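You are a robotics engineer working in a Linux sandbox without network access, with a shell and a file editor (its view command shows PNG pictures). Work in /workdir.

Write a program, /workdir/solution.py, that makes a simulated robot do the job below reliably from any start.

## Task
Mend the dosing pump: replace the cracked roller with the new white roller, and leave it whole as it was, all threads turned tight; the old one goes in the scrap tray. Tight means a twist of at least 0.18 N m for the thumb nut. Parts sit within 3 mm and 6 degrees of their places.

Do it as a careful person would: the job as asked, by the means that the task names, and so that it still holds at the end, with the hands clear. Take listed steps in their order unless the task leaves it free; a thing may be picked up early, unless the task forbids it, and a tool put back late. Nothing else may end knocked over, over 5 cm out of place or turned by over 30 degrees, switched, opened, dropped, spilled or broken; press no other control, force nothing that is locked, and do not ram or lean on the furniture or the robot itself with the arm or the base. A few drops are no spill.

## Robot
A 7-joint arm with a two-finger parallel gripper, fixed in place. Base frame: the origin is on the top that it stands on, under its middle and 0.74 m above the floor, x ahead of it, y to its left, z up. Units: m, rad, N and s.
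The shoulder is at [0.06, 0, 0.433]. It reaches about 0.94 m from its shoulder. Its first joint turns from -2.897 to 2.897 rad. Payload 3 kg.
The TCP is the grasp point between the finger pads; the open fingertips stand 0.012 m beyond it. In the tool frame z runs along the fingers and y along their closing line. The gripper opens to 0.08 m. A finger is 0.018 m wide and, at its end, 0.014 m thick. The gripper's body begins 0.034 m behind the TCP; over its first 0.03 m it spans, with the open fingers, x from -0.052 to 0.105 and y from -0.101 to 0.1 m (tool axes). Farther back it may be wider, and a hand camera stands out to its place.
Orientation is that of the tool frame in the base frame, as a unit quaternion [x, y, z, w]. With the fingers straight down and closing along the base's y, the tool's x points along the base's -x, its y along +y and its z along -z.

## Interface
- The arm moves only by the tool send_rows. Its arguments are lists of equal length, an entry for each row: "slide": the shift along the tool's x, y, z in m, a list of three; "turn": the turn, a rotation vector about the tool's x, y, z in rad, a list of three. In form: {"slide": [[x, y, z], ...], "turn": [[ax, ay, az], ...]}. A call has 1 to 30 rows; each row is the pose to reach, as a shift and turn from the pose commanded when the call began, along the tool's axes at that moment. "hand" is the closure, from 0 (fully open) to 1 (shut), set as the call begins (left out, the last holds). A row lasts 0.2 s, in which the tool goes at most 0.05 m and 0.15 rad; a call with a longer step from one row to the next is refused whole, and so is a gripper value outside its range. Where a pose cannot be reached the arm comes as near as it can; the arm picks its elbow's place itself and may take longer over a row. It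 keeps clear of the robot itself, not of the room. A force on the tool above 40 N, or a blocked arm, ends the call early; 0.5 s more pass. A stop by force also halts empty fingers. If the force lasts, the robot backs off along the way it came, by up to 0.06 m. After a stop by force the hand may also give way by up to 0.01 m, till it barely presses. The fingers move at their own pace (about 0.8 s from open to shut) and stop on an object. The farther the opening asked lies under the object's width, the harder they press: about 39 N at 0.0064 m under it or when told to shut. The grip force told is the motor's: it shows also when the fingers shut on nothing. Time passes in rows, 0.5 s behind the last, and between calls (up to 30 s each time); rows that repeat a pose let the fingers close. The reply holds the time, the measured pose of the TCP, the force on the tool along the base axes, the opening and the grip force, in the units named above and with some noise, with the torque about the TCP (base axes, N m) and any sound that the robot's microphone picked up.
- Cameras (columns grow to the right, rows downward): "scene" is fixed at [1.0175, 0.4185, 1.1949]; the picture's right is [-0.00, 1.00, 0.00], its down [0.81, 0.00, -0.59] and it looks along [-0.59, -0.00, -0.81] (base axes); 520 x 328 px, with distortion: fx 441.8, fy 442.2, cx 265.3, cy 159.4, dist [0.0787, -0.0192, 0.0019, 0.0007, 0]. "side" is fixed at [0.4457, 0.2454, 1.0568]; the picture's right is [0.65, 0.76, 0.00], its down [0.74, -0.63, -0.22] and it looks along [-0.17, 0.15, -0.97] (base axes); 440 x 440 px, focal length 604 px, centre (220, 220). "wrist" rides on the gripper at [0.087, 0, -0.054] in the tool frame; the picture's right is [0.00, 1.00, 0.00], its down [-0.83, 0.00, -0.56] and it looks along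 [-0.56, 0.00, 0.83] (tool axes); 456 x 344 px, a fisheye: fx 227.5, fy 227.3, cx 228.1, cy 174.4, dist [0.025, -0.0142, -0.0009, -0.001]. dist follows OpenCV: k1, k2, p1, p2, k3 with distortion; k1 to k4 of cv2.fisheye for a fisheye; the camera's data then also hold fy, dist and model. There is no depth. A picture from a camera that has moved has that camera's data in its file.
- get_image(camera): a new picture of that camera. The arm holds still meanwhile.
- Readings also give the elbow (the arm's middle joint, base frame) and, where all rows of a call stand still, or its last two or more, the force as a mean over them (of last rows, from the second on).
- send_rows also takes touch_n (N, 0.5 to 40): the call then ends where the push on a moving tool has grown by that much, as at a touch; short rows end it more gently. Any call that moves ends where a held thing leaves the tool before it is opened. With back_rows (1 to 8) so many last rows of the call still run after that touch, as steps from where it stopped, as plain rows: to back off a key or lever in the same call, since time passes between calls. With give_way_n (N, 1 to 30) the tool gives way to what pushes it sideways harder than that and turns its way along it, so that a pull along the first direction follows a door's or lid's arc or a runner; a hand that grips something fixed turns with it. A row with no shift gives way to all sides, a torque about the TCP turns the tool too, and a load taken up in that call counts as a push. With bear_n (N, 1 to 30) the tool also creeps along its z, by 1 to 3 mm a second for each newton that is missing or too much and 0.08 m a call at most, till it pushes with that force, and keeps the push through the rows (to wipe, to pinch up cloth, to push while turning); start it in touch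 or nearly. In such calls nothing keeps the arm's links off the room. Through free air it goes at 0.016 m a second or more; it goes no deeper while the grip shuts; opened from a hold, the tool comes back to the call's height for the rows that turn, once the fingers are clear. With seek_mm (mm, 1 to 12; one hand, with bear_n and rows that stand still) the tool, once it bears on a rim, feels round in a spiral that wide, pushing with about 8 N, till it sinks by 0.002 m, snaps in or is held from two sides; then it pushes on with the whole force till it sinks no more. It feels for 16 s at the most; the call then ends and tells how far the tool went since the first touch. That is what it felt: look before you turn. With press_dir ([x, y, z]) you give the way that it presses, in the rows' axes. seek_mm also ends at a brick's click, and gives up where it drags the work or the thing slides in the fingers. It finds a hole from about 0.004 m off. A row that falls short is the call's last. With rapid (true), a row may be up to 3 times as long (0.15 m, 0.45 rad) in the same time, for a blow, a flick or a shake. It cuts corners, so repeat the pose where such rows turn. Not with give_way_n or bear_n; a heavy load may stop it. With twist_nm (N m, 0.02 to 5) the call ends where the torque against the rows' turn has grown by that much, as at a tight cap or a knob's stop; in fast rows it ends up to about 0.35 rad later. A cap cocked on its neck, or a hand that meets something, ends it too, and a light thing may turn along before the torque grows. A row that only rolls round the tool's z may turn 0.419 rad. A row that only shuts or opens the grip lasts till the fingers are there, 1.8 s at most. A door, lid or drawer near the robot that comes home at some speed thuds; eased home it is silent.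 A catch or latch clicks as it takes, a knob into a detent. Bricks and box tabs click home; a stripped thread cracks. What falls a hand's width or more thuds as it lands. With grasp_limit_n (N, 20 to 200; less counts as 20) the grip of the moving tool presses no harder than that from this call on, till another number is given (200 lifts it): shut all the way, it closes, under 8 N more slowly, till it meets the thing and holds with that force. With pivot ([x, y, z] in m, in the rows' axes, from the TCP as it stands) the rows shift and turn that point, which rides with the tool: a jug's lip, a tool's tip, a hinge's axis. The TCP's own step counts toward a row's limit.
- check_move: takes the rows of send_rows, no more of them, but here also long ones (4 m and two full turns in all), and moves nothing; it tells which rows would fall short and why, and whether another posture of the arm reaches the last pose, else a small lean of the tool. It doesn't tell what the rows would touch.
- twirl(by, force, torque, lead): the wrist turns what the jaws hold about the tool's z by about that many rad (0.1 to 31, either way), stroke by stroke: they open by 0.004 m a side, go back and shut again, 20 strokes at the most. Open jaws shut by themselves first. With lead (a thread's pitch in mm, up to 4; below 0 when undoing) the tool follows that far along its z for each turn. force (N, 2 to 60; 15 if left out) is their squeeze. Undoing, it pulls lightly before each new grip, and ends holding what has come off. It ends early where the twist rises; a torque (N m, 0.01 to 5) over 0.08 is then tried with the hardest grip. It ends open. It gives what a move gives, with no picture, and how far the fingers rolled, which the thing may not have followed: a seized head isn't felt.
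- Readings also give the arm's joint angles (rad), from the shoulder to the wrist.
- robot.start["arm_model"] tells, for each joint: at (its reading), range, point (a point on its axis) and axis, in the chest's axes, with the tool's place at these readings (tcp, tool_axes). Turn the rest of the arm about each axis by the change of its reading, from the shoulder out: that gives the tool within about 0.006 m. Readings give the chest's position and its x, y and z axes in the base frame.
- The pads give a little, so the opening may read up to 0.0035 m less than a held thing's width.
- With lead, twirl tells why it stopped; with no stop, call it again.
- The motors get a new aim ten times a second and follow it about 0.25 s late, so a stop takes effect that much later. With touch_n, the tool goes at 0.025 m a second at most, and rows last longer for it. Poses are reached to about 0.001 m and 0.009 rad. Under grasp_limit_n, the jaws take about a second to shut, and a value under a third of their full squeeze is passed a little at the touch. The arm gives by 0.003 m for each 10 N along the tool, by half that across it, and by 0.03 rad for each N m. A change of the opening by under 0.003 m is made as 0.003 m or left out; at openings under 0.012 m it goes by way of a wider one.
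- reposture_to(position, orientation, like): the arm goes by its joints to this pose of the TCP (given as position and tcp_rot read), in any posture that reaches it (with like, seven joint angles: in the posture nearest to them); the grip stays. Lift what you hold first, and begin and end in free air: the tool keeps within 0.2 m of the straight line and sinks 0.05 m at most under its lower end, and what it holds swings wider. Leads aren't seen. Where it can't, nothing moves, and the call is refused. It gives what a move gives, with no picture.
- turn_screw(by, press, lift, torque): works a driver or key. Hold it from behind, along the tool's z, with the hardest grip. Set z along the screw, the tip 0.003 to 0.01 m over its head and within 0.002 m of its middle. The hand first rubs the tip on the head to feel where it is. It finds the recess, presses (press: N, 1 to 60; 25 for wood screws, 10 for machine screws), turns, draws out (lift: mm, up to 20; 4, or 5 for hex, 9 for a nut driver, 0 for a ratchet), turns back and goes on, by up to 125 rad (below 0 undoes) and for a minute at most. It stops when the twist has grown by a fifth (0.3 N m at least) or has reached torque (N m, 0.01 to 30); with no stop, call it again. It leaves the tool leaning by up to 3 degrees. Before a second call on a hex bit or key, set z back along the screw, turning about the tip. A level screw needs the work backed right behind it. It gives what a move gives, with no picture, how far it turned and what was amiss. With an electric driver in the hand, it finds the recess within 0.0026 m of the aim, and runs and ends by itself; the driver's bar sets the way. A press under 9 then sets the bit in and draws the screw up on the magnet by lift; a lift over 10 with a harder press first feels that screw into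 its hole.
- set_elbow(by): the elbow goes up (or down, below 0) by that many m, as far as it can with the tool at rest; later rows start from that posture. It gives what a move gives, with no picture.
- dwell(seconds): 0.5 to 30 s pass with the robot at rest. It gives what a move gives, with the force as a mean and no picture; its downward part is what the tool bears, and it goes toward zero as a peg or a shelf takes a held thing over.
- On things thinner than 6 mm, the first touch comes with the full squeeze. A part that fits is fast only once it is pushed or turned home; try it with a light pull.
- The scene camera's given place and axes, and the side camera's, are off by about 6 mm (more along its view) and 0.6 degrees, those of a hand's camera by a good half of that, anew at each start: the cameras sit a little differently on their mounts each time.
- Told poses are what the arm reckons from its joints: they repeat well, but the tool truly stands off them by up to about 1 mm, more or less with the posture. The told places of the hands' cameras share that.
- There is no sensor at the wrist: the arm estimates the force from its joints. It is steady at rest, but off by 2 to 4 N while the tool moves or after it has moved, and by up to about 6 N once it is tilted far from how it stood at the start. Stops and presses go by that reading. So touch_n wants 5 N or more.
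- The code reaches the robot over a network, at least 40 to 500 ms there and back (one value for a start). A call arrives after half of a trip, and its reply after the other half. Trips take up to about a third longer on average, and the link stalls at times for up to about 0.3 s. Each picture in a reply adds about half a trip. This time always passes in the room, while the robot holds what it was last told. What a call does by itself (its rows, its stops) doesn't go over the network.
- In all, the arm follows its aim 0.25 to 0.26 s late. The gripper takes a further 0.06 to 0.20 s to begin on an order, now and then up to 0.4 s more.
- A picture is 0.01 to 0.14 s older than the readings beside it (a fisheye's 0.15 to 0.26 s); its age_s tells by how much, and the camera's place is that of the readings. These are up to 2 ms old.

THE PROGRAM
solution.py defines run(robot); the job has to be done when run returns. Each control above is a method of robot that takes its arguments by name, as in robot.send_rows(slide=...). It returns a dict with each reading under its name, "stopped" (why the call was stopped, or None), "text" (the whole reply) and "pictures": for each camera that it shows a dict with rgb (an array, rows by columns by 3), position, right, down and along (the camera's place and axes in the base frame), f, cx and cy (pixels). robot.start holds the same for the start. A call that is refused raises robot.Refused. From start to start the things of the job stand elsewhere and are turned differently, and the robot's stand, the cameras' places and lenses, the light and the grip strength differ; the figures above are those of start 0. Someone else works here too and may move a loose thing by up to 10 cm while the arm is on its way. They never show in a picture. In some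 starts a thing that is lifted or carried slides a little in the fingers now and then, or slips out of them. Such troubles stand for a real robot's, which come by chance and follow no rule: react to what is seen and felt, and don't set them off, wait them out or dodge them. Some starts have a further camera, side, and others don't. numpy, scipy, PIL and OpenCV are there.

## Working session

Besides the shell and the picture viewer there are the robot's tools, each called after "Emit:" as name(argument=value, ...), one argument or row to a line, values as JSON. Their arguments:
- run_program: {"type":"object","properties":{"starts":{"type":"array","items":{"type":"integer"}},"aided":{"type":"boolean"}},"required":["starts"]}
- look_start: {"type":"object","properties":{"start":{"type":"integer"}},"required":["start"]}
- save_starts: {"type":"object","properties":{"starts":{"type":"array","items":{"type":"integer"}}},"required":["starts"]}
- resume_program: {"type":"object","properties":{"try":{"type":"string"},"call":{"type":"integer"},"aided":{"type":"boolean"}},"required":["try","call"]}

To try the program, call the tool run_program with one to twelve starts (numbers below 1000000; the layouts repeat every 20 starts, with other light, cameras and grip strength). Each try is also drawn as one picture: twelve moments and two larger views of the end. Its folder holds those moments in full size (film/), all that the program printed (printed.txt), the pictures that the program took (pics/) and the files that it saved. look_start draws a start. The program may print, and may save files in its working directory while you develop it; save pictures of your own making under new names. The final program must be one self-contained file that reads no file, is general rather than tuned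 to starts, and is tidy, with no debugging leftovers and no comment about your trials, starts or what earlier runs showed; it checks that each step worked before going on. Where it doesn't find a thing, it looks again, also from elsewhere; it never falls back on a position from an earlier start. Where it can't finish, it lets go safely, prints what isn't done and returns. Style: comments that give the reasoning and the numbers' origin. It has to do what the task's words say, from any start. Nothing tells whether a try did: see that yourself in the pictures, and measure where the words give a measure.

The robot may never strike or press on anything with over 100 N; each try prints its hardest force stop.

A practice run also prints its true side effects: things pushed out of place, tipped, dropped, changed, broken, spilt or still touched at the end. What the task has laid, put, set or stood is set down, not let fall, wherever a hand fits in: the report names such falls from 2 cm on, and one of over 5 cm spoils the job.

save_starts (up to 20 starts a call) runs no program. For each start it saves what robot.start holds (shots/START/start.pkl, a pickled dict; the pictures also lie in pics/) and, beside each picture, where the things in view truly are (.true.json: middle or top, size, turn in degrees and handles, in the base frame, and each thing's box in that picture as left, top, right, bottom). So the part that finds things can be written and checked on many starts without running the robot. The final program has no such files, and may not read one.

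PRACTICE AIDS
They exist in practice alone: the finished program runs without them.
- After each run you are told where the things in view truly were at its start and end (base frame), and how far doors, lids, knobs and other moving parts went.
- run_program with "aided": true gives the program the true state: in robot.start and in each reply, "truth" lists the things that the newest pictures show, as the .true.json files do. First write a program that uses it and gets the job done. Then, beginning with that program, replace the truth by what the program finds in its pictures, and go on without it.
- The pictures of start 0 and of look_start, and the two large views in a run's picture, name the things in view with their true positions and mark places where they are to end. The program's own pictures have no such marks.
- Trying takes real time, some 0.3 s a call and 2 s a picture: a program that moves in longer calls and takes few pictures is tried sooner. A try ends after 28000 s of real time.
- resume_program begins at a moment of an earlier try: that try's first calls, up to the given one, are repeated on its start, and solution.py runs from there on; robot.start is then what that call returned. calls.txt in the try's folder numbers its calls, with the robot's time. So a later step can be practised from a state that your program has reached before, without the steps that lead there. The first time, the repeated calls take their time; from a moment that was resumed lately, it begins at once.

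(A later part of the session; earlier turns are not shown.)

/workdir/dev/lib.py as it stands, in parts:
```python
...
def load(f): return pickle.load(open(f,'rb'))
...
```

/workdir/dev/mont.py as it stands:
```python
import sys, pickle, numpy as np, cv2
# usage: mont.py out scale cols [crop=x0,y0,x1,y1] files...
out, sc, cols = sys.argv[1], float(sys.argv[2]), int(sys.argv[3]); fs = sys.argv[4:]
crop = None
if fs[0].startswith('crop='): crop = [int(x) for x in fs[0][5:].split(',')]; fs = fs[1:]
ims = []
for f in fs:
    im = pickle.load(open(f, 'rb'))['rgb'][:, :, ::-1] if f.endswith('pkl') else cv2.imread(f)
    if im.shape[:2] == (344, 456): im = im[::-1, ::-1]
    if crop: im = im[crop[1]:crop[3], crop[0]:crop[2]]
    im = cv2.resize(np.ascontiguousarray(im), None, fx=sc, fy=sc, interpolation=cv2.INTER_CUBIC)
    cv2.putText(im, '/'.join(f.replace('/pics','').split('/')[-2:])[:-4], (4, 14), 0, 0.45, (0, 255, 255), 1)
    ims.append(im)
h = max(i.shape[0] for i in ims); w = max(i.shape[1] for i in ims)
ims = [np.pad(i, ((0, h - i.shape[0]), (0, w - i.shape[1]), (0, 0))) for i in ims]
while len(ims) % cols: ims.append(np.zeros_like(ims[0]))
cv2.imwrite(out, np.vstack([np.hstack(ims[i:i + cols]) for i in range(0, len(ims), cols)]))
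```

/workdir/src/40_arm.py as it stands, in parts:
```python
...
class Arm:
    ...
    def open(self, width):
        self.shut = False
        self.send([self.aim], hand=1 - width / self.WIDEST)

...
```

```bash
cd /workdir && cat src/50_job.py
```

```text
# ------------------------------------------------------------------ the job

HIGH = 0.32  # with the tool this high, the hand clears the leaflet, the tallest thing on the table
PITCH = 1 * MM / (2 * np.pi)  # of the M6 studs, per radian
THREAD = 6 * MM / PITCH  # radians from the thread's start to the seat
TIGHT = 0.18  # N m, from the task


class Part:
    """A loose thing. seat is its place in the pump; pose is where it is, None while held or lost."""

    def __init__(self, name, kind, seat=None):
        self.name, self.kind, self.seat, self.pose = name, kind, seat, None


class Job:
    def __init__(self, robot):
        self.robot, self.arm = robot, Arm(robot)
        self.mount = Pose()  # how the wrist camera sits off its told place
        self.pump = self.leaflet = None
        self.nuts = [Part(f"{side} thumb nut", NUT, seat) for side, seat in zip(("left", "right"), NUT_SEATS)]
        self.cover, self.spider = Part("cover", COVER, COVER_SEAT), Part("spider", SPIDER, SPIDER_SEAT)
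        self.rollers = [Part("roller", NEW_ROLLER, seat) for seat in ROLLER_SEATS]
        self.new, self.tray = Part("new roller", NEW_ROLLER), Part("scrap tray", TRAY)
        self.parts = [*self.nuts, self.cover, self.spider, *self.rollers, self.new, self.tray]
        self.held, self.hold = None, None  # the part in the fingers, and its pose in the tool frame
        self.overview = []

    # ---- looking

    def bodies(self, but=None):
        things = [(HOUSING, self.pump), (LEAFLET, self.leaflet)]
        things += [(part.kind.solids, part.pose) for part in self.parts if part is not but]
        return [STAND] + [Body(solids, pose) for solids, pose in things if pose]

    def look(self, at=None):
        """A wrist picture in which all but the part looked at is known."""
        self.arm.rest()  # the arm creeps for a moment after a move, and the picture is a little old
        picture = self.robot.get_image(camera="wrist")["pictures"]["wrist"]
        known = [Body(hand_solids(self.arm.opening), self.arm.tool), *self.bodies(at)]
        if self.held and self.held is not at:
            known.append(Body(self.held.kind.solids, self.arm.tool * self.hold))
        return View(picture, self.mount, known)

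    @property
    def home(self):
        """The heading with the hand along the leaflet and the camera in front of the pump."""
        return self.pump.yaw + np.pi / 2

    def look_down_on(self, point, height, at=None, heading=None):
        tool = downward(point, self.home if heading is None else heading) * Pose([-0.05, 0, 0])
        tool = tool.at_height(height)
        while tool.p[2] < HIGH and self.room(tool, self.arm.opening) < 0.015:
            tool = tool.shifted(0.02 * UP)
        self.travel(tool)
        return self.look(at)

    def find_pump(self):
        """Takes guesses from all cameras and checks them from above; failing that, sweeps the table."""
        def guesses(views):
            found = sorted((match for view in views for match in matches(view, SHUT_PUMP)), key=lambda m: -m[0])
            return [pose for score, pose in found if score > 0.45][:3]

        def all_guesses():
            yield from guesses(View(picture) for picture in self.robot.start["pictures"].values())
            for bearing in (0, 0.7, 1.4, -0.7, -1.4):
                self.travel(downward(turned("z", bearing)([0.5, 0, HIGH + 0.08]), bearing))
                yield from guesses([self.look(), View(self.robot.get_image(camera="scene")["pictures"]["scene"])])

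        for guess in all_guesses():
            middle = self.arm.headings(guess.p).mean()
            view = self.look_down_on(guess.p, HIGH, heading=middle + wrapped(guess.yaw + np.pi / 2 - middle, np.pi))
            for score, pose in matches(view, SHUT_PUMP):
                if score > 0.6 and np.linalg.norm(pose.p - guess.p) < 0.06:
                    # Only the blue tube clamps tell its front from its back.
                    clamps = MM * np.array([(x, -56, 68) for x in (-19, -16, -13, 13, 16, 19)])
                    either = [fit_pose([view], Body(SHUT_PUMP.solids, pose * turned("z", yaw)), ON_TABLE)[0]
                              for yaw in (0, np.pi)]
                    return max(either, key=lambda pump: share([view], "blue", pump(clamps))), view
        raise Trouble("no pump was found")

    def survey(self):
        """Finds the pump and what stands round it. Views of the pump with the wrist turned both ways
        tell the pump's true place from the camera's misplacement, which turns with the wrist."""
        pump, view = self.find_pump()
        views = [view]
        for y, z, swing in ((0.13, HIGH, 0), (-0.16, HIGH, 0), (0, 0.21, 0), (0, 0.16, 1.4), (0, 0.16, 0), (0, 0.16, -1.4)):
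            home = self.arm.heading(downward(pump.p, pump.yaw + np.pi / 2))
            self.arm.move(downward(pump([0, y, z]), np.clip(home + swing, *self.arm.headings(pump.p))))
            views.append(self.look())
            x, agreement = fit(views, SHUT_PUMP.solids,
                               lambda x: (pump.nudged(x[:6]), [(v.told * self.mount).nudged(x[6:]) for v in views]),
                               ON_TABLE + [0.003] * 3 + [0.006] * 3, (8, 6, 4, 3, 2, 2, 1.5))
            pump, self.mount = pump.nudged(x[:6]), self.mount.nudged(x[6:])
        if agreement < 0.55:
            raise Trouble("the views of the pump don't agree")
        self.pump, self.overview = pump, views[:3]
        for part in self.parts:
            part.pose = part.seat and pump * part.seat
        for view in self.overview:
            view.learn(Body(SHUT_PUMP.solids, pump))
        self.leaflet = find_leaflet(self.overview[:2], pump.p)
        for view in self.overview if self.leaflet else []:
            view.learn(Body(LEAFLET, self.leaflet))
        for part in (self.tray, self.new):
            found = [match for view in self.overview for match in matches(view, part.kind)]
            self.locate(part, max(found, key=lambda match: match[0])[1] if found else pump)

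    def sighting(self, view, part, near):
        """The part's pose if the view shows it well, turned as nearly like the old pose as may be."""
        found = [(score - np.linalg.norm(pose.p - near.p), pose) for score, pose in matches(view, part.kind) if score > 0.62]
        if not found:
            return None
        pose = max(found, key=lambda match: match[0])[1]
        pose = fit_pose([view], Body(part.kind.solids, pose), ON_TABLE, (3, 2, 1.5, 1.5))[0]
        turn = wrapped(pose.yaw - near.yaw, part.kind.period) if part.kind.period else 0
        return Pose(pose.p) * turned("z", near.yaw + turn)

    def locate(self, part, last):
        """Finds a part on the table, first where it was last, and measures it from straight above."""
        places = [(last.p, 0.16), (last.p, HIGH)]
        places += [(self.pump([x, y, 0]), HIGH) for x, y in ((0, 0.08), (0.2, 0.05), (0.2, -0.15), (-0.1, -0.15), (-0.12, 0.05))]
        for place, height in places:
            pose = self.sighting(self.look_down_on(place, height, part), part, last)
            for _ in range(3):
                if pose and (height > 0.16 or np.linalg.norm(pose.p - place) > 0.015):
                    place, height = pose.p, 0.16
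                    pose = self.sighting(self.look_down_on(place, height, part), part, pose)
                elif pose:
                    part.pose = pose
                    return
        raise Trouble(f"the {part.name} was not found")

    # ---- keeping clear

    def room(self, tool, opening, but=None, load=()):
        """The least distance of the hand, and of what it carries, from everything else."""
        return clearance(tool(skin(hand_solids(opening) + CAMERA_AND_WRIST + list(load))), self.bodies(but)).min()

    def choose(self, tools, opening, but=None):
        """Of these tool poses, one with room enough, in reach, and as near the home heading as may be."""
        rated = []
        for tool in tools:
            low, high = self.arm.headings(tool.p)
            if low < self.arm.heading(tool) < high:
                room = self.room(tool, opening, but)
                awkward = np.linalg.norm(tool.step_to(downward(tool.p, self.home))[3:]) + 12 * np.arccos(-tool.R[2, 2] * (1 - 1e-9))
                rated.append((min(room, 0.015) - MM * awkward, room, tool))
        for _, room, tool in sorted(rated, key=lambda entry: -entry[0])[:12]:
            if room > 0 and self.arm.reaches(tool.at_height(0.18), tool.shifted(-0.01 * UP)):
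                return tool
        return None

    def travel(self, goal):
        """Up, across and down, no higher than the things in between call for."""
        arm, load = self.arm, placed(self.held.kind, self.hold) if self.held else []
        height = max(arm.aim.p[2], goal.p[2])
        while height < HIGH and any(self.room(tool, arm.opening, load=load) < 0.01 for tool in arm.way(
                arm.aim.at_height(height), [arm.aim.at_height(height), goal.at_height(height)], 0.015, 0.15)):
            height += 0.012
        # The arm cuts corners, so the rows pause at each.
        arm.move(*[arm.aim.at_height(height)] * 2, *[goal.at_height(height)] * 3, goal)

    # ---- handling

    def grips(self, part):
        """The tool poses that take the part by its top."""
        point = part.pose(part.kind.top * UP)
        if part.kind is NUT and point[2] > 0.1:
            return [downward(point, self.stroke_ends(part)[0] + 0.01)]
        return [downward(point, part.pose.yaw + np.pi / 2 + turn, lean)
                for turn in ([0] if part.kind.period else np.radians(np.arange(0, 360, 10)))
                for lean in ((0, 0.25, 0.45) if part is self.new else (0,))]

    def close_on(self, part):
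        self.arm.grip()
        if abs(self.arm.opening + MM - part.kind.width) > 2.5 * MM:  # the pads give by a millimetre
            raise Slipped
        hold = self.arm.tool.inv() * part.pose
        self.held, self.hold, part.pose = part, Pose(hold.p * [1, 0, 1], hold.R), None  # the jaws centre it

    def take(self, part):
        """Takes the part from where it is; tells whether it was still there when the hand arrived."""
        arm, opening = self.arm, part.kind.width + 0.011
        tool = self.choose(self.grips(part), opening, part)
        if not tool:
            raise Trouble(f"there is no room to take the {part.name}")
        arm.open(opening)
        self.travel(tool.shifted(0.022 * UP))
        seen, agreement = fit_pose([self.look(part)], Body(part.kind.solids, part.pose), ON_TABLE, (6, 4, 3, 2, 1.5))
        if agreement < 0.45 or np.linalg.norm(seen.p - part.pose.p) > 3 * MM:
            return False
        arm.home_in(tool.shifted(0.022 * UP))
        if not arm.feel(tool.p[2] - arm.tool.p[2], 4 * MM, 8):
            arm.move(tool.shifted(0.022 * UP))
            return False
        self.close_on(part)
        return True

    def lift(self):
        """Draws the held part straight up off whatever it sits on."""
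        if not self.arm.feel(0.036, 5 * MM, 20):
            raise Trouble(f"the {self.held.name} doesn't come free")

    def pick(self, part):
        for _ in range(5):
            self.locate(part, part.pose)
            if self.take(part):
                return self.lift()
        raise Trouble(f"the {part.name} could not be picked up")

    def check_hold(self):
        """Looks at the part in the fingers and notes if it has slid. Returns the view."""
        view, body = self.look(self.held), Body(placed(self.held.kind, self.hold), self.arm.tool)
        self.arm.check_hold()
        seen, agreement = fit_pose([view], body, [0.002, 0.0003, 0.002, 0.005, 0.05, 0.05], (4, 3, 2, 2, 1.5))
        print("   hold", self.held.name, body.pose.step_to(seen) * 1000, round(agreement, 2))
        return view

    def tools_for(self, place):
        """The tool poses that put the held part there, turned any way that looks the same."""
        turns = [0] if self.held.kind.period else np.radians(np.arange(0, 360, 10))
        if self.held.kind is NUT and place.p[2] > 0.1:
            turns = [self.home - (place * self.hold.inv()).yaw]
        return [place * turned("z", turn) * self.hold.inv() for turn in turns]

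    def let_go(self):
        part, self.held = self.held, None
        part.pose = self.arm.tool * self.hold
        self.arm.open(part.kind.width + 0.011)
        self.arm.move(self.arm.aim.shifted(0.022 * UP), step=0.01)

    def set_down(self, tool):
        """From just above that pose, lowers the held part till it stands."""
        arm, part = self.arm, self.held
        arm.move(tool.shifted(0.012 * UP))
        if arm.feel(-0.018, 1.5 * MM):
            raise Trouble(f"nothing bears the {part.name}")
        self.let_go()
        part.pose = tool * self.hold

    def spots(self, part):
        """Places of bare table with room for the part and the hand, the handiest first."""
        radius = np.abs(corners(part.kind.solids)[:, :2]).max()
        places = self.pump(table_grid((0, 0), 0.32, 0.02))
        places = places[clearance(places + 0.01 * UP, self.bodies()) > radius + 0.05]
        disc = table_grid((0, 0), radius + 0.04, 0.01)
        disc = disc[np.linalg.norm(disc, axis=1) < radius + 0.04]
        places = places[share(self.overview, "table", places[:, None] + disc) > 0.96]
        out = np.linalg.norm((places - self.arm.shoulder)[:, :2], axis=1)
        places = places[(out > 0.36) & (out < 0.72)]  # where the hand reaches down to the table with ease
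        return sorted(places, key=lambda place: np.linalg.norm(place - self.pump([0, -0.08, 0])))

    def park(self):
        part = self.held
        for place in self.spots(part)[:40]:
            tool = self.choose(self.tools_for(Pose(place, self.pump.R)), part.kind.width + 0.011)
            if tool and self.room(tool, part.kind.width + 0.011) > 0.015:
                self.travel(tool.shifted(0.04 * UP))
                self.check_hold()
                return self.set_down(tool)
        raise Trouble(f"there is no room to put the {part.name} down")

    def scrap(self):
        self.locate(self.tray, self.tray.pose)
        tool = self.choose(self.tools_for(self.tray.pose.shifted(4 * MM * UP)), self.held.kind.width + 0.011)
        self.travel(tool.shifted(0.05 * UP))
        self.check_hold()
        self.set_down(tool)

    def slip_on(self, clear, stop):
        """Lowers the held part over its pins, whose tips are clear above its seat, till it rests at
        stop above the seat. Tells whether it got there."""
        arm, part = self.arm, self.held
        seat = self.pump * part.seat
        tool = self.choose(self.tools_for(seat), part.kind.width + 0.011)
        if not tool or tool.R[2, 2] > -0.99:
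            return False
        over = tool.shifted((clear + 5 * MM) * UP)
        self.travel(over)
        self.check_hold()
        arm.home_in(over)
        arm.feel(tool.p[2] + stop - 3 * MM - arm.tool.p[2], 1.5 * MM)
        print("   at", (arm.tool.p - tool.p) * 1000, arm.force)
        if arm.tool.p[2] > tool.p[2] + stop + 2 * MM:
            arm.send([arm.aim] * 10, bear_n=8, seek_mm=4)
            print("   seek", (arm.tool.p - tool.p) * 1000, arm.force)
        if arm.tool.p[2] > tool.p[2] + stop + 2 * MM:
            arm.feel(over.p[2] - arm.tool.p[2], 4 * MM, 25)
            return False
        return True

    def install(self, part, clear, stop=0.0):
        for _ in range(5):
            self.pick(part)
            if self.slip_on(clear, stop):
                return
            self.park()
        raise Trouble(f"the {part.name} doesn't go on")

    def seated(self, part):
        seat = self.pump * part.seat
        view = self.look_down_on(seat.p, 0.16, part)
        seen, agreement = fit_pose([view], Body(part.kind.solids, seat), [0.002] * 3 + [0.05] * 3)
        print("   seated", part.name, seat.step_to(seen) * 1000, round(agreement, 2), round(Patch(view, part.kind, seen).likeness(seen), 2))
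        part.pose = seat

    # ---- the thumb nuts

    def stroke_ends(self, nut):
        """The headings between which the wrist swings: the camera stays on the pump's open side."""
        axis = (self.pump * nut.seat).p
        return np.clip(self.arm.heading(downward(axis, self.home)) + np.array([-1.45, 1.45]), *self.arm.headings(axis))

    def screw(self, angle, roll=0.3):
        """Turns the tool about the upright, rising or sinking with the thread."""
        arm = self.arm
        arm.send(arm.way(arm.aim, [Pose(arm.aim.p + PITCH * angle * UP, turned("z", angle).R @ arm.aim.R)], roll=roll))

    def regrip(self, heading, force):
        arm = self.arm
        arm.open(NUT.width + 0.011)
        arm.send(arm.way(arm.aim, [downward(arm.aim.p, heading)], roll=0.4))
        arm.grip(force)

    def comes_off(self):
        """A light pull of 3 mm: a nut on its thread holds the hand back, a free one follows."""
        arm = self.arm
        before, aim = arm.tool.p[2], arm.aim
        arm.send(arm.way(aim, [aim.shifted(3 * MM * UP)] * 2, MM))
        risen = arm.tool.p[2] - before
        print("   pull", round(risen * 1000, 1), arm.force)
        if risen < 1.5 * MM:
            arm.send([aim])
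        return risen >= 1.5 * MM

    def unscrew(self, nut):
        arm, (first, last) = self.arm, self.stroke_ends(nut)
        if not self.take(nut):
            raise Trouble(f"the {nut.name} is not on its stud")
        undone = 0
        while undone < 2 * THREAD:
            angle = last - arm.heading(arm.aim)
            self.screw(angle)
            undone += angle
            if undone > THREAD and self.comes_off():
                return self.lift()
            self.regrip(first, 200)
        raise Trouble(f"the {nut.name} doesn't come off")

    def twist(self):
        """Turns the nut on a little and measures the twist that this takes, against the reading with
        the fingers open, which holds the joints' friction."""
        arm = self.arm
        self.screw(-0.11)
        loaded = arm.torque[2]
        arm.open(NUT.width + 0.011)
        return loaded - arm.torque[2]

    def run_down(self, nut, angle):
        """Turns the nut on with a light grip, which slips before it could harm the thread."""
        last, first = self.stroke_ends(nut)
        while angle > 0:
            self.regrip(first, 20)
            self.screw(-min(first - last, angle))
            angle -= first - last

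    def tighten(self, nut):
        arm, (last, first) = self.arm, self.stroke_ends(nut)
        self.screw(-1.4)
        self.run_down(nut, 2.8)
        self.comes_off()
        twists = []
        for _ in range(4):
            arm.grip()
            twists.append(self.twist())
        print("   twists free", np.array(twists))
        self.run_down(nut, THREAD + 0.5 - 4.64)
        self.regrip(first, 200)
        twists = []
        while len(twists) < 12 and sum(twist > TIGHT + 0.06 for twist in twists) < 2:
            arm.grip()
            twists.append(self.twist())
        print("   twists", np.array(twists))
        self.let_go()

    # ---- the whole

    def cracked_roller(self):
        view = self.look_down_on(self.pump.p, 0.16)
        tops = [roller.pose(table_grid((0, 0), 6 * MM, 2 * MM) + 0.026 * UP) for roller in self.rollers]
        brown = [view.sample(view.tones["brown"], view.project(top)).mean() for top in tops]
        print("   brown", np.array(brown))
        roller = self.rollers[int(np.argmax(brown))]
        roller.name, roller.kind, self.new.seat = "cracked roller", OLD_ROLLER, roller.seat
        return roller

    def mend(self):
        self.survey()
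        for nut in self.nuts:
            self.unscrew(nut)
            self.park()
        for part in (self.cover, self.spider):
            if not self.take(part):
                raise Trouble(f"the {part.name} is not in its place")
            self.lift()
            self.park()
        old = self.cracked_roller()
        if not self.take(old):
            raise Trouble("the roller is not in its place")
        self.lift()
        self.scrap()
        for part, clear in ((self.new, 0.034), (self.spider, 0.014), (self.cover, 0.018)):
            self.install(part, clear)
            self.let_go()
            self.seated(part)
        for nut in self.nuts[::-1]:
            self.install(nut, 0.014, 0.006)
            self.tighten(nut)
            self.seated(nut)
        self.travel(self.arm.aim.at_height(HIGH))


def run(robot):
    job = Job(robot)
    job.mend()
```

```bash
cd /workdir; cat dev/lib.py; ls; ls runs 2>/dev/null | tail -30
```

```text
import glob, pickle, json, time, sys
for f in sorted(glob.glob('/workdir/src/[123]*.py')): exec(compile(open(f).read(), f, 'exec'))
np.set_printoptions(precision=2, suppress=True, linewidth=200)
def load(f): return pickle.load(open(f,'rb'))
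def tpose(t):
    p=Pose([*t['centre'][:2],t['foot_top_z'][0]])*turned('z',np.radians(t['yaw']))
    if t['name']=='roller spider': p=p*Pose([0,-.006,0])
    return p
def truths(truth,name): return [tpose(t) for t in truth if t['name']==name and 'centre' in t]
def err(p,t,period=0): return np.r_[(p.p-t.p)*1000, np.degrees(wrapped(p.yaw-t.yaw,period)) if period else 0]
def draw(view,bodies,sc=2,edges=None):
    im=cv2.resize(view.rgb.astype(np.uint8)[:,:,::-1],None,fx=sc,fy=sc,interpolation=cv2.INTER_CUBIC)
    for b in bodies:
        b=Body([s._replace(edges=s.edges or ('tb' if not s.round else 't')) for s in b.solids],b.pose) if not any(s.edges for s in b.solids) else b
        P=b.pose(outline(b,view.camera.p)[0]); ok=view.depth_of([b],P-view.camera.p,.0002)>1
        for x,y in (view.project(P[ok])+.5)*sc-.5: cv2.circle(im,(int(round(x)),int(round(y))),1,(0,255,255),-1)
    return np.ascontiguousarray(im[::-1,::-1]) if view.fisheye else im
def sheet(ims,cols,name='v/m.png'):
    h=max(i.shape[0] for i in ims); w=max(i.shape[1] for i in ims)
    ims=[np.pad(i,((0,h-i.shape[0]),(0,w-i.shape[1]),(0,0))) for i in ims]
    while len(ims)%cols: ims.append(np.zeros_like(ims[0]))
    cv2.imwrite(name,np.vstack([np.hstack(ims[i:i+cols]) for i in range(0,len(ims),cols)]))
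KINDS={'left thumb nut':NUT,'right thumb nut':NUT,'cover':COVER,'spider':SPIDER,'roller':NEW_ROLLER,'new roller':NEW_ROLLER,'cracked roller':OLD_ROLLER,'scrap tray':TRAY}
def vload(f):
    p=load(f); P=lambda q: q and Pose(*q); tool=Pose(p['tcp'],p['R'])
    known=[Body(hand_solids(p['w']),tool),STAND]+[Body(s,P(p[k])) for s,k in ((HOUSING,'pump'),(LEAFLET,'leaflet')) if p[k]]
    known+=[Body(KINDS[n].solids,P(q)) for i,(n,q) in enumerate(p['parts']) if q and i!=p['at']]
    if p['held'] is not None and p['held']!=p['at']: known.append(Body(KINDS[p['parts'][p['held']][0]].solids,tool*P(p['hold'])))
    v=View(p,P(p['mount']),known); v.d=p; v.tool=tool; v.pump=P(p['pump']); v.hold=P(p['hold'])
    v.name,v.pose=(p['parts'][p['at']][0],P(p['parts'][p['at']][1])) if p['at'] is not None else (None,None); v.kind=KINDS.get(v.name)
    return v
__pycache__
dev
pics
runs
shots
solution.py
src
start0
v
006_start0
007_start2
008_start0
008_start20
009_start0
010_start102
010_start104
010_start107
010_start108
010_start109
010_start110
010_start111
010_start113
010_start115
010_start119
011_start1
012_start1
012_start15
012_start3
012_start4
013_start23
013_start24
013_start25
013_start26
013_start27
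013_start28
013_start29
013_start30
013_start31
013_start32
```

```bash
cd /workdir && cat runs/013_start25/log.txt | cut -c1-500; python - <<'E'
import pickle,glob,numpy as np
from scipy.spatial.transform import Rotation as R
for i in range(20):
    s=pickle.load(open(f'shots/{i}/start.pkl','rb'))
    m=s['arm_model']
    sh=np.add(s['chest position'],m['point'][0])
    p=np.array(s['position'])
    print(i,s['position'],s['tcp_rot'],s['joint angles'],np.round(sh,3), round(np.arctan2(*(p-sh)[1::-1]),2))
print(s.keys()); print(m)
E
```

```text
1 survey>find_pump>look_down_on>travel>move send_rows n=20 {} t=3.6 p=[-0.1086, 0.3641, 0.4027] j7=-3.648 F=[0.8, -0.1, 0.5] T=[-0.16, 0.14, 0.02] w=0.0799 g=0.0 out of reach, approached as far as the arm can: row 5 (row 5: joint 2, 7 at its end (1 is at the shoulder); short by 0.007 m and 0.07 rad)
Traceback (most recent call last):
  File "solution.py", line 1091, in run
    try: _run(spy)
         ~~~~^^^^^
  File "solution.py", line 1054, in run
    job.mend()
    ~~~~~~~~^^
  File "solution.py", line 1027, in mend
    self.survey()
    ~~~~~~~~~~~^^
  File "solution.py", line 713, in survey
    pump, view = self.find_pump()
                 ~~~~~~~~~~~~~~^^
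  File "solution.py", line 700, in find_pump
    view = self.look_down_on(guess.p, HIGH, heading=middle + wrapped(guess.yaw + np.pi / 2 - middle, np.pi))
  File "solution.py", line 683, in look_down_on
    self.travel(tool)
    ~~~~~~~~~~~^^^^^^
  File "solution.py", line 790, in travel
    arm.move(*[arm.aim.at_height(height)] * 2, *[goal.at_height(height)] * 3, goal)
    ~~~~~~~~^^^^^^^^^^^^^^^^^^^^^^^^^^^^^^^^^^^^^^^^^^^^^^^^^^^^^^^^^^^^^^^^^^^^^^^
  File "solution.py", line 594, in move
    raise Trouble("the arm was stopped on its way")
<run_path>.Trouble: the arm was stopped on its way
0 [0.4676, 0.1671, 0.3814] [0.0, 1.0, 0.0, 0.0] [0.354, -0.258, 0.035, 2.492, 0.01, 0.909, 0.38] [ 0.06  -0.     0.433] 0.39
1 [0.0204, 0.4029, 0.3504] [0.0, 1.0, 0.001, -0.001] [1.073, -0.382, 0.604, 2.632, 0.29, 0.848, 1.449] [ 0.06  -0.     0.433] 1.67
2 [0.2008, 0.3742, 0.3338] [0.0, 1.0, 0.0, 0.0] [1.192, -0.3, 0.021, 2.672, 0.009, 0.77, 1.206] [ 0.06  -0.     0.433] 1.21
3 [0.052, 0.4399, 0.4122] [0.0, 1.0, 0.0, 0.0] [1.061, -0.346, 0.504, 2.445, 0.194, 1.009, 1.436] [ 0.06  -0.     0.433] 1.59
4 [-0.0712, 0.4187, 0.3216] [0.0, 1.0, 0.0, 0.0] [1.051, -0.23, 0.836, 2.559, 0.25, 0.756, 1.689] [0.06  0.    0.433] 1.87
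5 [0.0467, 0.427, 0.362] [0.0, 1.0, 0.0, 0.0] [1.075, -0.309, 0.525, 2.553, 0.201, 0.867, 1.449] [0.06  0.    0.433] 1.6
6 [-0.0944, 0.3994, 0.3373] [0.0, 1.0, 0.0, 0.0] [1.51, -0.241, 0.436, 2.58, 0.143, 0.787, 1.833] [ 0.06  -0.     0.433] 1.94
7 [0.1309, 0.5402, 0.3364] [0.0, 1.0, 0.0, 0.0] [1.438, 0.108, 0.003, 2.194, 0.0, 0.84, 1.44] [0.06  0.    0.433] 1.44
8 [0.2606, 0.4094, 0.3394] [-0.001, 1.0, 0.001, 0.001] [1.084, -0.143, 0.033, 2.494, 0.005, 0.791, 1.11] [ 0.06  -0.     0.433] 1.12
9 [0.3206, 0.3085, 0.3982] [0.0, 1.0, 0.0, 0.001] [0.846, -0.4, 0.023, 2.576, 0.009, 0.963, 0.862] [0.06  0.    0.433] 0.87
10 [0.4556, -0.1661, 0.348] [0.0, 1.0, 0.001, 0.0] [0.216, -0.288, -0.618, 2.562, -0.225, 0.829, -0.229] [0.06  0.    0.433] -0.4
11 [0.5074, -0.0697, 0.4098] [0.0, 1.0, 0.0, 0.0] [-0.105, -0.258, -0.049, 2.412, -0.014, 0.988, -0.143] [0.06  0.    0.433] -0.15
12 [0.438, 0.3487, 0.333] [0.001, 1.0, 0.0, 0.0] [0.735, 0.031, 0.01, 2.304, 0.0, 0.808, 0.749] [ 0.06  -0.     0.433] 0.75
13 [0.0758, 0.3756, 0.3314] [0.001, 1.0, -0.001, 0.0] [1.302, -0.38, 0.239, 2.744, 0.127, 0.775, 1.435] [ 0.06  -0.     0.433] 1.53
14 [0.5129, 0.2246, 0.3591] [0.0, 1.0, 0.0, 0.0] [0.436, -0.035, 0.024, 2.311, 0.002, 0.867, 0.459] [0.06  0.    0.433] 0.46
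15 [0.432, 0.2205, 0.3953] [0.0, 1.0, 0.0, 0.0] [0.501, -0.304, 0.033, 2.496, 0.012, 0.949, 0.527] [0.06  0.    0.433] 0.53
16 [0.5048, 0.2412, 0.3093] [-0.001, 1.0, -0.001, 0.0] [0.478, 0.051, 0.019, 2.351, -0.002, 0.742, 0.497] [ 0.06  -0.     0.433] 0.5
17 [0.3785, 0.1502, 0.4076] [0.0, 1.0, 0.0, 0.0] [0.421, -0.592, 0.019, 2.702, 0.014, 1.03, 0.429] [0.06  0.    0.433] 0.44
18 [0.3986, 0.2599, 0.3713] [0.0, 1.0, 0.0, 0.0] [0.616, -0.286, 0.038, 2.546, 0.014, 0.88, 0.644] [0.06  0.    0.433] 0.65
19 [0.3033, -0.3347, 0.3763] [0.001, 1.0, -0.001, 0.001] [-0.944, -0.335, 0.002, 2.581, 0.002, 0.894, -0.942] [ 0.06  -0.     0.433] -0.94
dict_keys(['stopped', 'text', 't', 'position', 'tcp_rot', 'ft_force', 'torque', 'grip_width', 'grasp_force', 'joint angles', 'elbow', 'chest position', 'chest axes', 'pictures', 'arm_model'])
{'at': [-0.94405, -0.3351, 0.00122, 2.58064, 0.00175, 0.89431, -0.9423], 'range': [[-2.86234, 2.86234], [-1.72788, 1.72788], [-2.86234, 2.86234], [0.10472, 3.03687], [-2.86234, 2.86234], [-0.57596, 3.12414], [-3.64774, 2.07694]], 'point': [[0.06, 0.0, 0.0], [0.06, 0.0, 0.0], [-0.001, 0.0842, 0.2985], [0.0448, 0.0211, 0.3256], [0.2512, -0.2633, 0.1502], [0.2512, -0.2633, 0.1502], [0.303, -0.3347, 0.0433]], 'axis': [[0.0, 0.0, 1.0], [0.8099, 0.5866, 0.0], [-0.1929, 0.2664, 0.9444], [0.8092, 0.5875, -0.0004], [0.4586, -0.6321, -0.6246], [0.8099, 0.5866, 0.001], [0.0019, -0.001, -1.0]], 'slides': [False, False, False, False, False, False, False], 'tcp': [0.3032, -0.3347, -0.0567], 'tool_axes': [[-1.0, 0.0017, -0.0019], [0.0017, 1.0, -0.001], [0.0019, -0.001, -1.0]]}
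```

```bash
cd /workdir && tail -25 runs/013_start28/log.txt | cut -c1-420; echo; tail -22 runs/013_start27/log.txt | cut -c1-420; ls runs/013_start25 runs/013_start25/*; cat runs/013_start25/printed.txt
```

```text
186 lift>feel send_rows n=8 {'touch_n': 20} t=315.9 p=[0.2794, 0.4564, 0.1628] j7=-0.883 F=[0.8, -0.7, -4.4] T=[-0.02, 0.08, -0.14] w=0.0291 g=38.5 
187 park>choose>reaches check_move n=2 {}  every row is in reach
188 park>travel>move send_rows n=13 {} t=319.8 p=[0.5055, 0.4285, 0.0988] j7=-1.276 F=[0.7, 0.8, -1.2] T=[-0.1, 0.02, 0.02] w=0.0 g=24.5 stopped in row 13: the held thing left the tool; the commanded pose is now the measured one
Traceback (most recent call last):
  File "solution.py", line 1091, in run
    try: _run(spy)
         ~~~~^^^^^
  File "solution.py", line 1054, in run
    job.mend()
    ~~~~~~~~^^
  File "solution.py", line 1035, in mend
    self.park()
    ~~~~~~~~~^^
  File "solution.py", line 887, in park
    self.travel(tool.shifted(0.04 * UP))
    ~~~~~~~~~~~^^^^^^^^^^^^^^^^^^^^^^^^^
  File "solution.py", line 790, in travel
    arm.move(*[arm.aim.at_height(height)] * 2, *[goal.at_height(height)] * 3, goal)
    ~~~~~~~~^^^^^^^^^^^^^^^^^^^^^^^^^^^^^^^^^^^^^^^^^^^^^^^^^^^^^^^^^^^^^^^^^^^^^^^
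  File "solution.py", line 592, in move
    self.check_hold()
    ~~~~~~~~~~~~~~~^^
  File "solution.py", line 600, in check_hold
    raise Slipped
<run_path>.Slipped

         ~~~~^^^^^
  File "solution.py", line 1054, in run
    job.mend()
    ~~~~~~~~^^
  File "solution.py", line 1027, in mend
    self.survey()
    ~~~~~~~~~~~^^
  File "solution.py", line 735, in survey
    self.locate(part, max(found, key=lambda match: match[0])[1] if found else pump)
    ~~~~~~~~~~~^^^^^^^^^^^^^^^^^^^^^^^^^^^^^^^^^^^^^^^^^^^^^^^^^^^^^^^^^^^^^^^^^^^^
  File "solution.py", line 752, in locate
    pose = self.sighting(self.look_down_on(place, height, part), part, last)
                         ~~~~~~~~~~~~~~~~~^^^^^^^^^^^^^^^^^^^^^
  File "solution.py", line 683, in look_down_on
    self.travel(tool)
    ~~~~~~~~~~~^^^^^^
  File "solution.py", line 790, in travel
    arm.move(*[arm.aim.at_height(height)] * 2, *[goal.at_height(height)] * 3, goal)
    ~~~~~~~~^^^^^^^^^^^^^^^^^^^^^^^^^^^^^^^^^^^^^^^^^^^^^^^^^^^^^^^^^^^^^^^^^^^^^^^
  File "solution.py", line 594, in move
    raise Trouble("the arm was stopped on its way")
<run_path>.Trouble: the arm was stopped on its way
runs/013_start25/calls.txt
runs/013_start25/film.png
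runs/013_start25/log.txt
runs/013_start25/printed.txt
runs/013_start25/solution.py

runs/013_start25:
calls.txt
film
film.png
log.txt
pics
printed.txt
solution.py

runs/013_start25/film:
00_0s.png
01_0s.png
02_7s.png
03_7s.png
04_7s.png
05_7s.png
06_7s.png
07_7s.png
08_7s.png
09_7s.png
10_8s.png
11_8s.png

runs/013_start25/pics:
000_scene.json
000_scene.png
000_side.json
000_side.png
000_wrist.json
000_wrist.png
004_wrist.json
004_wrist.png
005_scene.json
005_scene.png
Trouble('the arm was stopped on its way') 1 calls, cpu 2 | <run_path>.Trouble: the arm was stopped on its way
```

Emit:
save_starts(
  starts=[25,27,31,41,43,44,45,46,47,51,53,61,63,64,65,66,67,71,85,86],
)

```text
shots/25: start.pkl, pics/000_scene.true.json, pics/000_wrist.true.json, pics/000_side.true.json
shots/27: start.pkl, pics/000_scene.true.json, pics/000_wrist.true.json, pics/000_side.true.json
shots/31: start.pkl, pics/000_scene.true.json, pics/000_wrist.true.json, pics/000_side.true.json
shots/41: start.pkl, pics/000_scene.true.json, pics/000_wrist.true.json, pics/000_side.true.json
shots/43: start.pkl, pics/000_scene.true.json, pics/000_wrist.true.json, pics/000_side.true.json
shots/44: start.pkl, pics/000_scene.true.json, pics/000_wrist.true.json, pics/000_side.true.json
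shots/45: start.pkl, pics/000_scene.true.json, pics/000_wrist.true.json, pics/000_side.true.json
shots/46: start.pkl, pics/000_scene.true.json, pics/000_wrist.true.json, pics/000_side.true.json
shots/47: start.pkl, pics/000_scene.true.json, pics/000_wrist.true.json, pics/000_side.true.json
shots/51: start.pkl, pics/000_scene.true.json, pics/000_wrist.true.json, pics/000_side.true.json
shots/53: start.pkl, pics/000_scene.true.json, pics/000_wrist.true.json, pics/000_side.true.json
shots/61: start.pkl, pics/000_scene.true.json, pics/000_wrist.true.json, pics/000_side.true.json
shots/63: start.pkl, pics/000_scene.true.json, pics/000_wrist.true.json, pics/000_side.true.json
shots/64: start.pkl, pics/000_scene.true.json, pics/000_wrist.true.json, pics/000_side.true.json
shots/65: start.pkl, pics/000_scene.true.json, pics/000_wrist.true.json, pics/000_side.true.json
shots/66: start.pkl, pics/000_scene.true.json, pics/000_wrist.true.json, pics/000_side.true.json
shots/67: start.pkl, pics/000_scene.true.json, pics/000_wrist.true.json, pics/000_side.true.json
shots/71: start.pkl, pics/000_scene.true.json, pics/000_wrist.true.json, pics/000_side.true.json
shots/85: start.pkl, pics/000_scene.true.json, pics/000_wrist.true.json, pics/000_side.true.json
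shots/86: start.pkl, pics/000_scene.true.json, pics/000_wrist.true.json, pics/000_side.true.json
```

```bash
cd /workdir && cat > dev/t_layout.py <<'E'
import pickle,glob,json,numpy as np
for i in sorted((int(d.split('/')[1]) for d in glob.glob('shots/*')),key=lambda i:(i%20,i)):
    s=pickle.load(open(f'shots/{i}/start.pkl','rb'))
    sh=np.add(s['chest position'],s['arm_model']['point'][0])
    T={}
    for f in glob.glob(f'shots/{i}/pics/*.true.json'):
        j=json.load(open(f)); j=j if isinstance(j,list) else j.get('things',j)
        for t in j: T[t['name']]=t
    out=''
    for n in T:
        if any(k in n for k in ('tray','new','cover')) and 'centre' in T[n]:
            c=np.array(T[n]['centre'])-sh; out+=f" {n[:5]} d={np.hypot(*c[:2]):.2f} b={np.arctan2(c[1],c[0]):.2f} y={T[n]['yaw']:.0f};"
    print(i,np.round(s['position'],2),round(s['joint angles'][6],2),out)
E
python dev/t_layout.py
```

```text
0 [0.47 0.17 0.38] 0.38  pump  d=0.44 b=1.31 y=45;
1 [0.02 0.4  0.35] 1.45  pump  d=0.57 b=1.18 y=45;
41 [0.01 0.43 0.31] 1.57  pump  d=0.57 b=1.18 y=45;
61 [-0.11  0.41  0.4 ] 1.89  pump  d=0.57 b=1.18 y=45;
2 [0.2  0.37 0.33] 1.21  pump  d=0.46 b=1.16 y=45; scrap d=0.52 b=0.80 y=2;
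3 [0.05 0.44 0.41] 1.44  pump  d=0.57 b=1.37 y=45;
43 [-0.07  0.4   0.4 ] 1.7  pump  d=0.57 b=1.37 y=45;
63 [0.17 0.48 0.35] 1.34  pump  d=0.57 b=1.37 y=45;
4 [-0.07  0.42  0.32] 1.69  pump  d=0.44 b=1.31 y=45;
44 [-0.13  0.35  0.33] -3.4  pump  d=0.44 b=1.31 y=45;
64 [-0.19  0.5   0.38] 2.02  pump  d=0.44 b=1.31 y=45;
5 [0.05 0.43 0.36] 1.45  pump  d=0.39 b=1.37 y=45;
25 [-0.15  0.35  0.4 ] -3.38  pump  d=0.39 b=1.37 y=45;
45 [0.36 0.32 0.32] 0.81  pump  d=0.39 b=1.37 y=45; scrap d=0.52 b=1.02 y=130;
65 [0.31 0.31 0.37] 0.87  pump  d=0.39 b=1.37 y=45; scrap d=0.52 b=1.02 y=130;
85 [0.23 0.45 0.37] 1.19  pump  d=0.39 b=1.37 y=45; scrap d=0.52 b=1.02 y=130;
6 [-0.09  0.4   0.34] 1.83  pump  d=0.44 b=1.31 y=45;
46 [0.26 0.39 0.38] 1.09  pump  d=0.44 b=1.31 y=45; scrap d=0.66 b=1.12 y=-99;
66 [0.04 0.39 0.38] 1.43  pump  d=0.44 b=1.31 y=45;
86 [-0.05  0.41  0.36] 1.64  pump  d=0.44 b=1.31 y=45;
7 [0.13 0.54 0.34] 1.44  pump  d=0.55 b=1.09 y=45;
27 [0.47 0.11 0.32] 0.25  pump  d=0.55 b=1.09 y=45;
47 [0.05 0.52 0.38] 1.59  pump  d=0.55 b=1.09 y=45;
67 [0.23 0.43 0.38] 1.19  pump  d=0.55 b=1.09 y=45;
8 [0.26 0.41 0.34] 1.11  pump  d=0.51 b=1.12 y=45;
9 [0.32 0.31 0.4 ] 0.86  pump  d=0.46 b=1.16 y=45;
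10 [ 0.46 -0.17  0.35] -0.23  pump  d=0.53 b=0.24 y=0; scrap d=0.62 b=-0.11 y=-171;
11 [ 0.51 -0.07  0.41] -0.14  pump  d=0.56 b=-0.45 y=-45;
31 [ 0.23 -0.35  0.31] -1.12  pump  d=0.56 b=-0.45 y=-45;
51 [ 0.19 -0.37  0.38] -1.21  pump  d=0.56 b=-0.45 y=-45;
71 [ 0.15 -0.4   0.36] -1.35  pump  d=0.56 b=-0.45 y=-45;
12 [0.44 0.35 0.33] 0.75  pump  d=0.48 b=1.26 y=45; scrap d=0.55 b=0.81 y=139;
13 [0.08 0.38 0.33] 1.44  pump  d=0.46 b=1.40 y=45;
53 [0.25 0.46 0.35] 1.18  pump  d=0.46 b=1.40 y=45; scrap d=0.77 b=1.23 y=85;
14 [0.51 0.22 0.36] 0.46  pump  d=0.52 b=1.21 y=45;
15 [0.43 0.22 0.4 ] 0.53  pump  d=0.49 b=0.59 y=0; scrap d=0.48 b=0.26 y=40;
16 [0.5  0.24 0.31] 0.5  pump  d=0.46 b=1.40 y=45; scrap d=0.63 b=0.98 y=58;
17 [0.38 0.15 0.41] 0.43  pump  d=0.54 b=0.54 y=0;
18 [0.4  0.26 0.37] 0.64  pump  d=0.48 b=1.25 y=45;
19 [ 0.3  -0.33  0.38] -0.94  pump  d=0.39 b=-0.57 y=-45; scrap d=0.59 b=-0.67 y=129;
```

```bash
cd /workdir && python - <<'E'
import pickle,glob,numpy as np
for i in (25,44,64,61,43,71):
    s=pickle.load(open(f'shots/{i}/start.pkl','rb'))
    print(i,s['position'],s['joint angles'],s['elbow'])
for r in ('013_start27','013_start31'):
    f=sorted(glob.glob(f'runs/{r}/v*.pkl'))
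    T={}
    for g in f:
        for t in pickle.load(open(g,'rb'))['truth']: T[t['name']]=t
    for n,t in T.items():
        if 'centre' in t and any(k in n for k in ('tray','new','cover')):
            c=np.array(t['centre'])-[.06,0,0]; print(r,n,t['centre'],t['yaw'],round(np.hypot(*c[:2]),3), round(np.degrees(np.arctan2(c[1],c[0]))))
E
python dev/mont.py v/m.png 1 2 shots/25/pics/000_scene.png shots/44/pics/000_scene.png runs/013_start25/film/00_0s.png runs/013_start25/film/11_8s.png
```

```text
25 [-0.1469, 0.3529, 0.4033] [0.375, 1.211, 2.002, 2.457, -1.018, 1.546, -3.377] [0.296, 0.174, 0.5771]
44 [-0.1341, 0.3488, 0.3285] [0.3, 1.143, 1.843, 2.578, -1.117, 1.349, -3.395] [0.303, 0.1579, 0.584]
64 [-0.1887, 0.4993, 0.3797] [2.204, 0.086, -0.175, 2.101, 0.019, 0.956, 2.021] [0.0081, 0.095, 0.7411]
61 [-0.11, 0.4125, 0.3969] [1.669, -0.274, 0.286, 2.452, 0.094, 0.955, 1.888] [0.0381, -0.0111, 0.7589]
43 [-0.0664, 0.4021, 0.3992] [1.367, -0.389, 0.492, 2.519, 0.216, 0.981, 1.702] [0.0111, -0.0431, 0.7529]
71 [0.1494, -0.4019, 0.3585] [-1.347, -0.309, -0.005, 2.608, -0.003, 0.846, -1.353] [0.056, 0.0171, 0.7591]
013_start27 pump cover [0.315, 0.491, 0.098] 45.0 0.553 63
013_start27 scrap tray [0.51, 0.691, 0.011] -115.0 0.825 57
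013_start31 pump cover [0.562, -0.244, 0.098] -45.0 0.558 -26
013_start31 scrap tray [0.767, -0.485, 0.011] -18.0 0.857 -34
```

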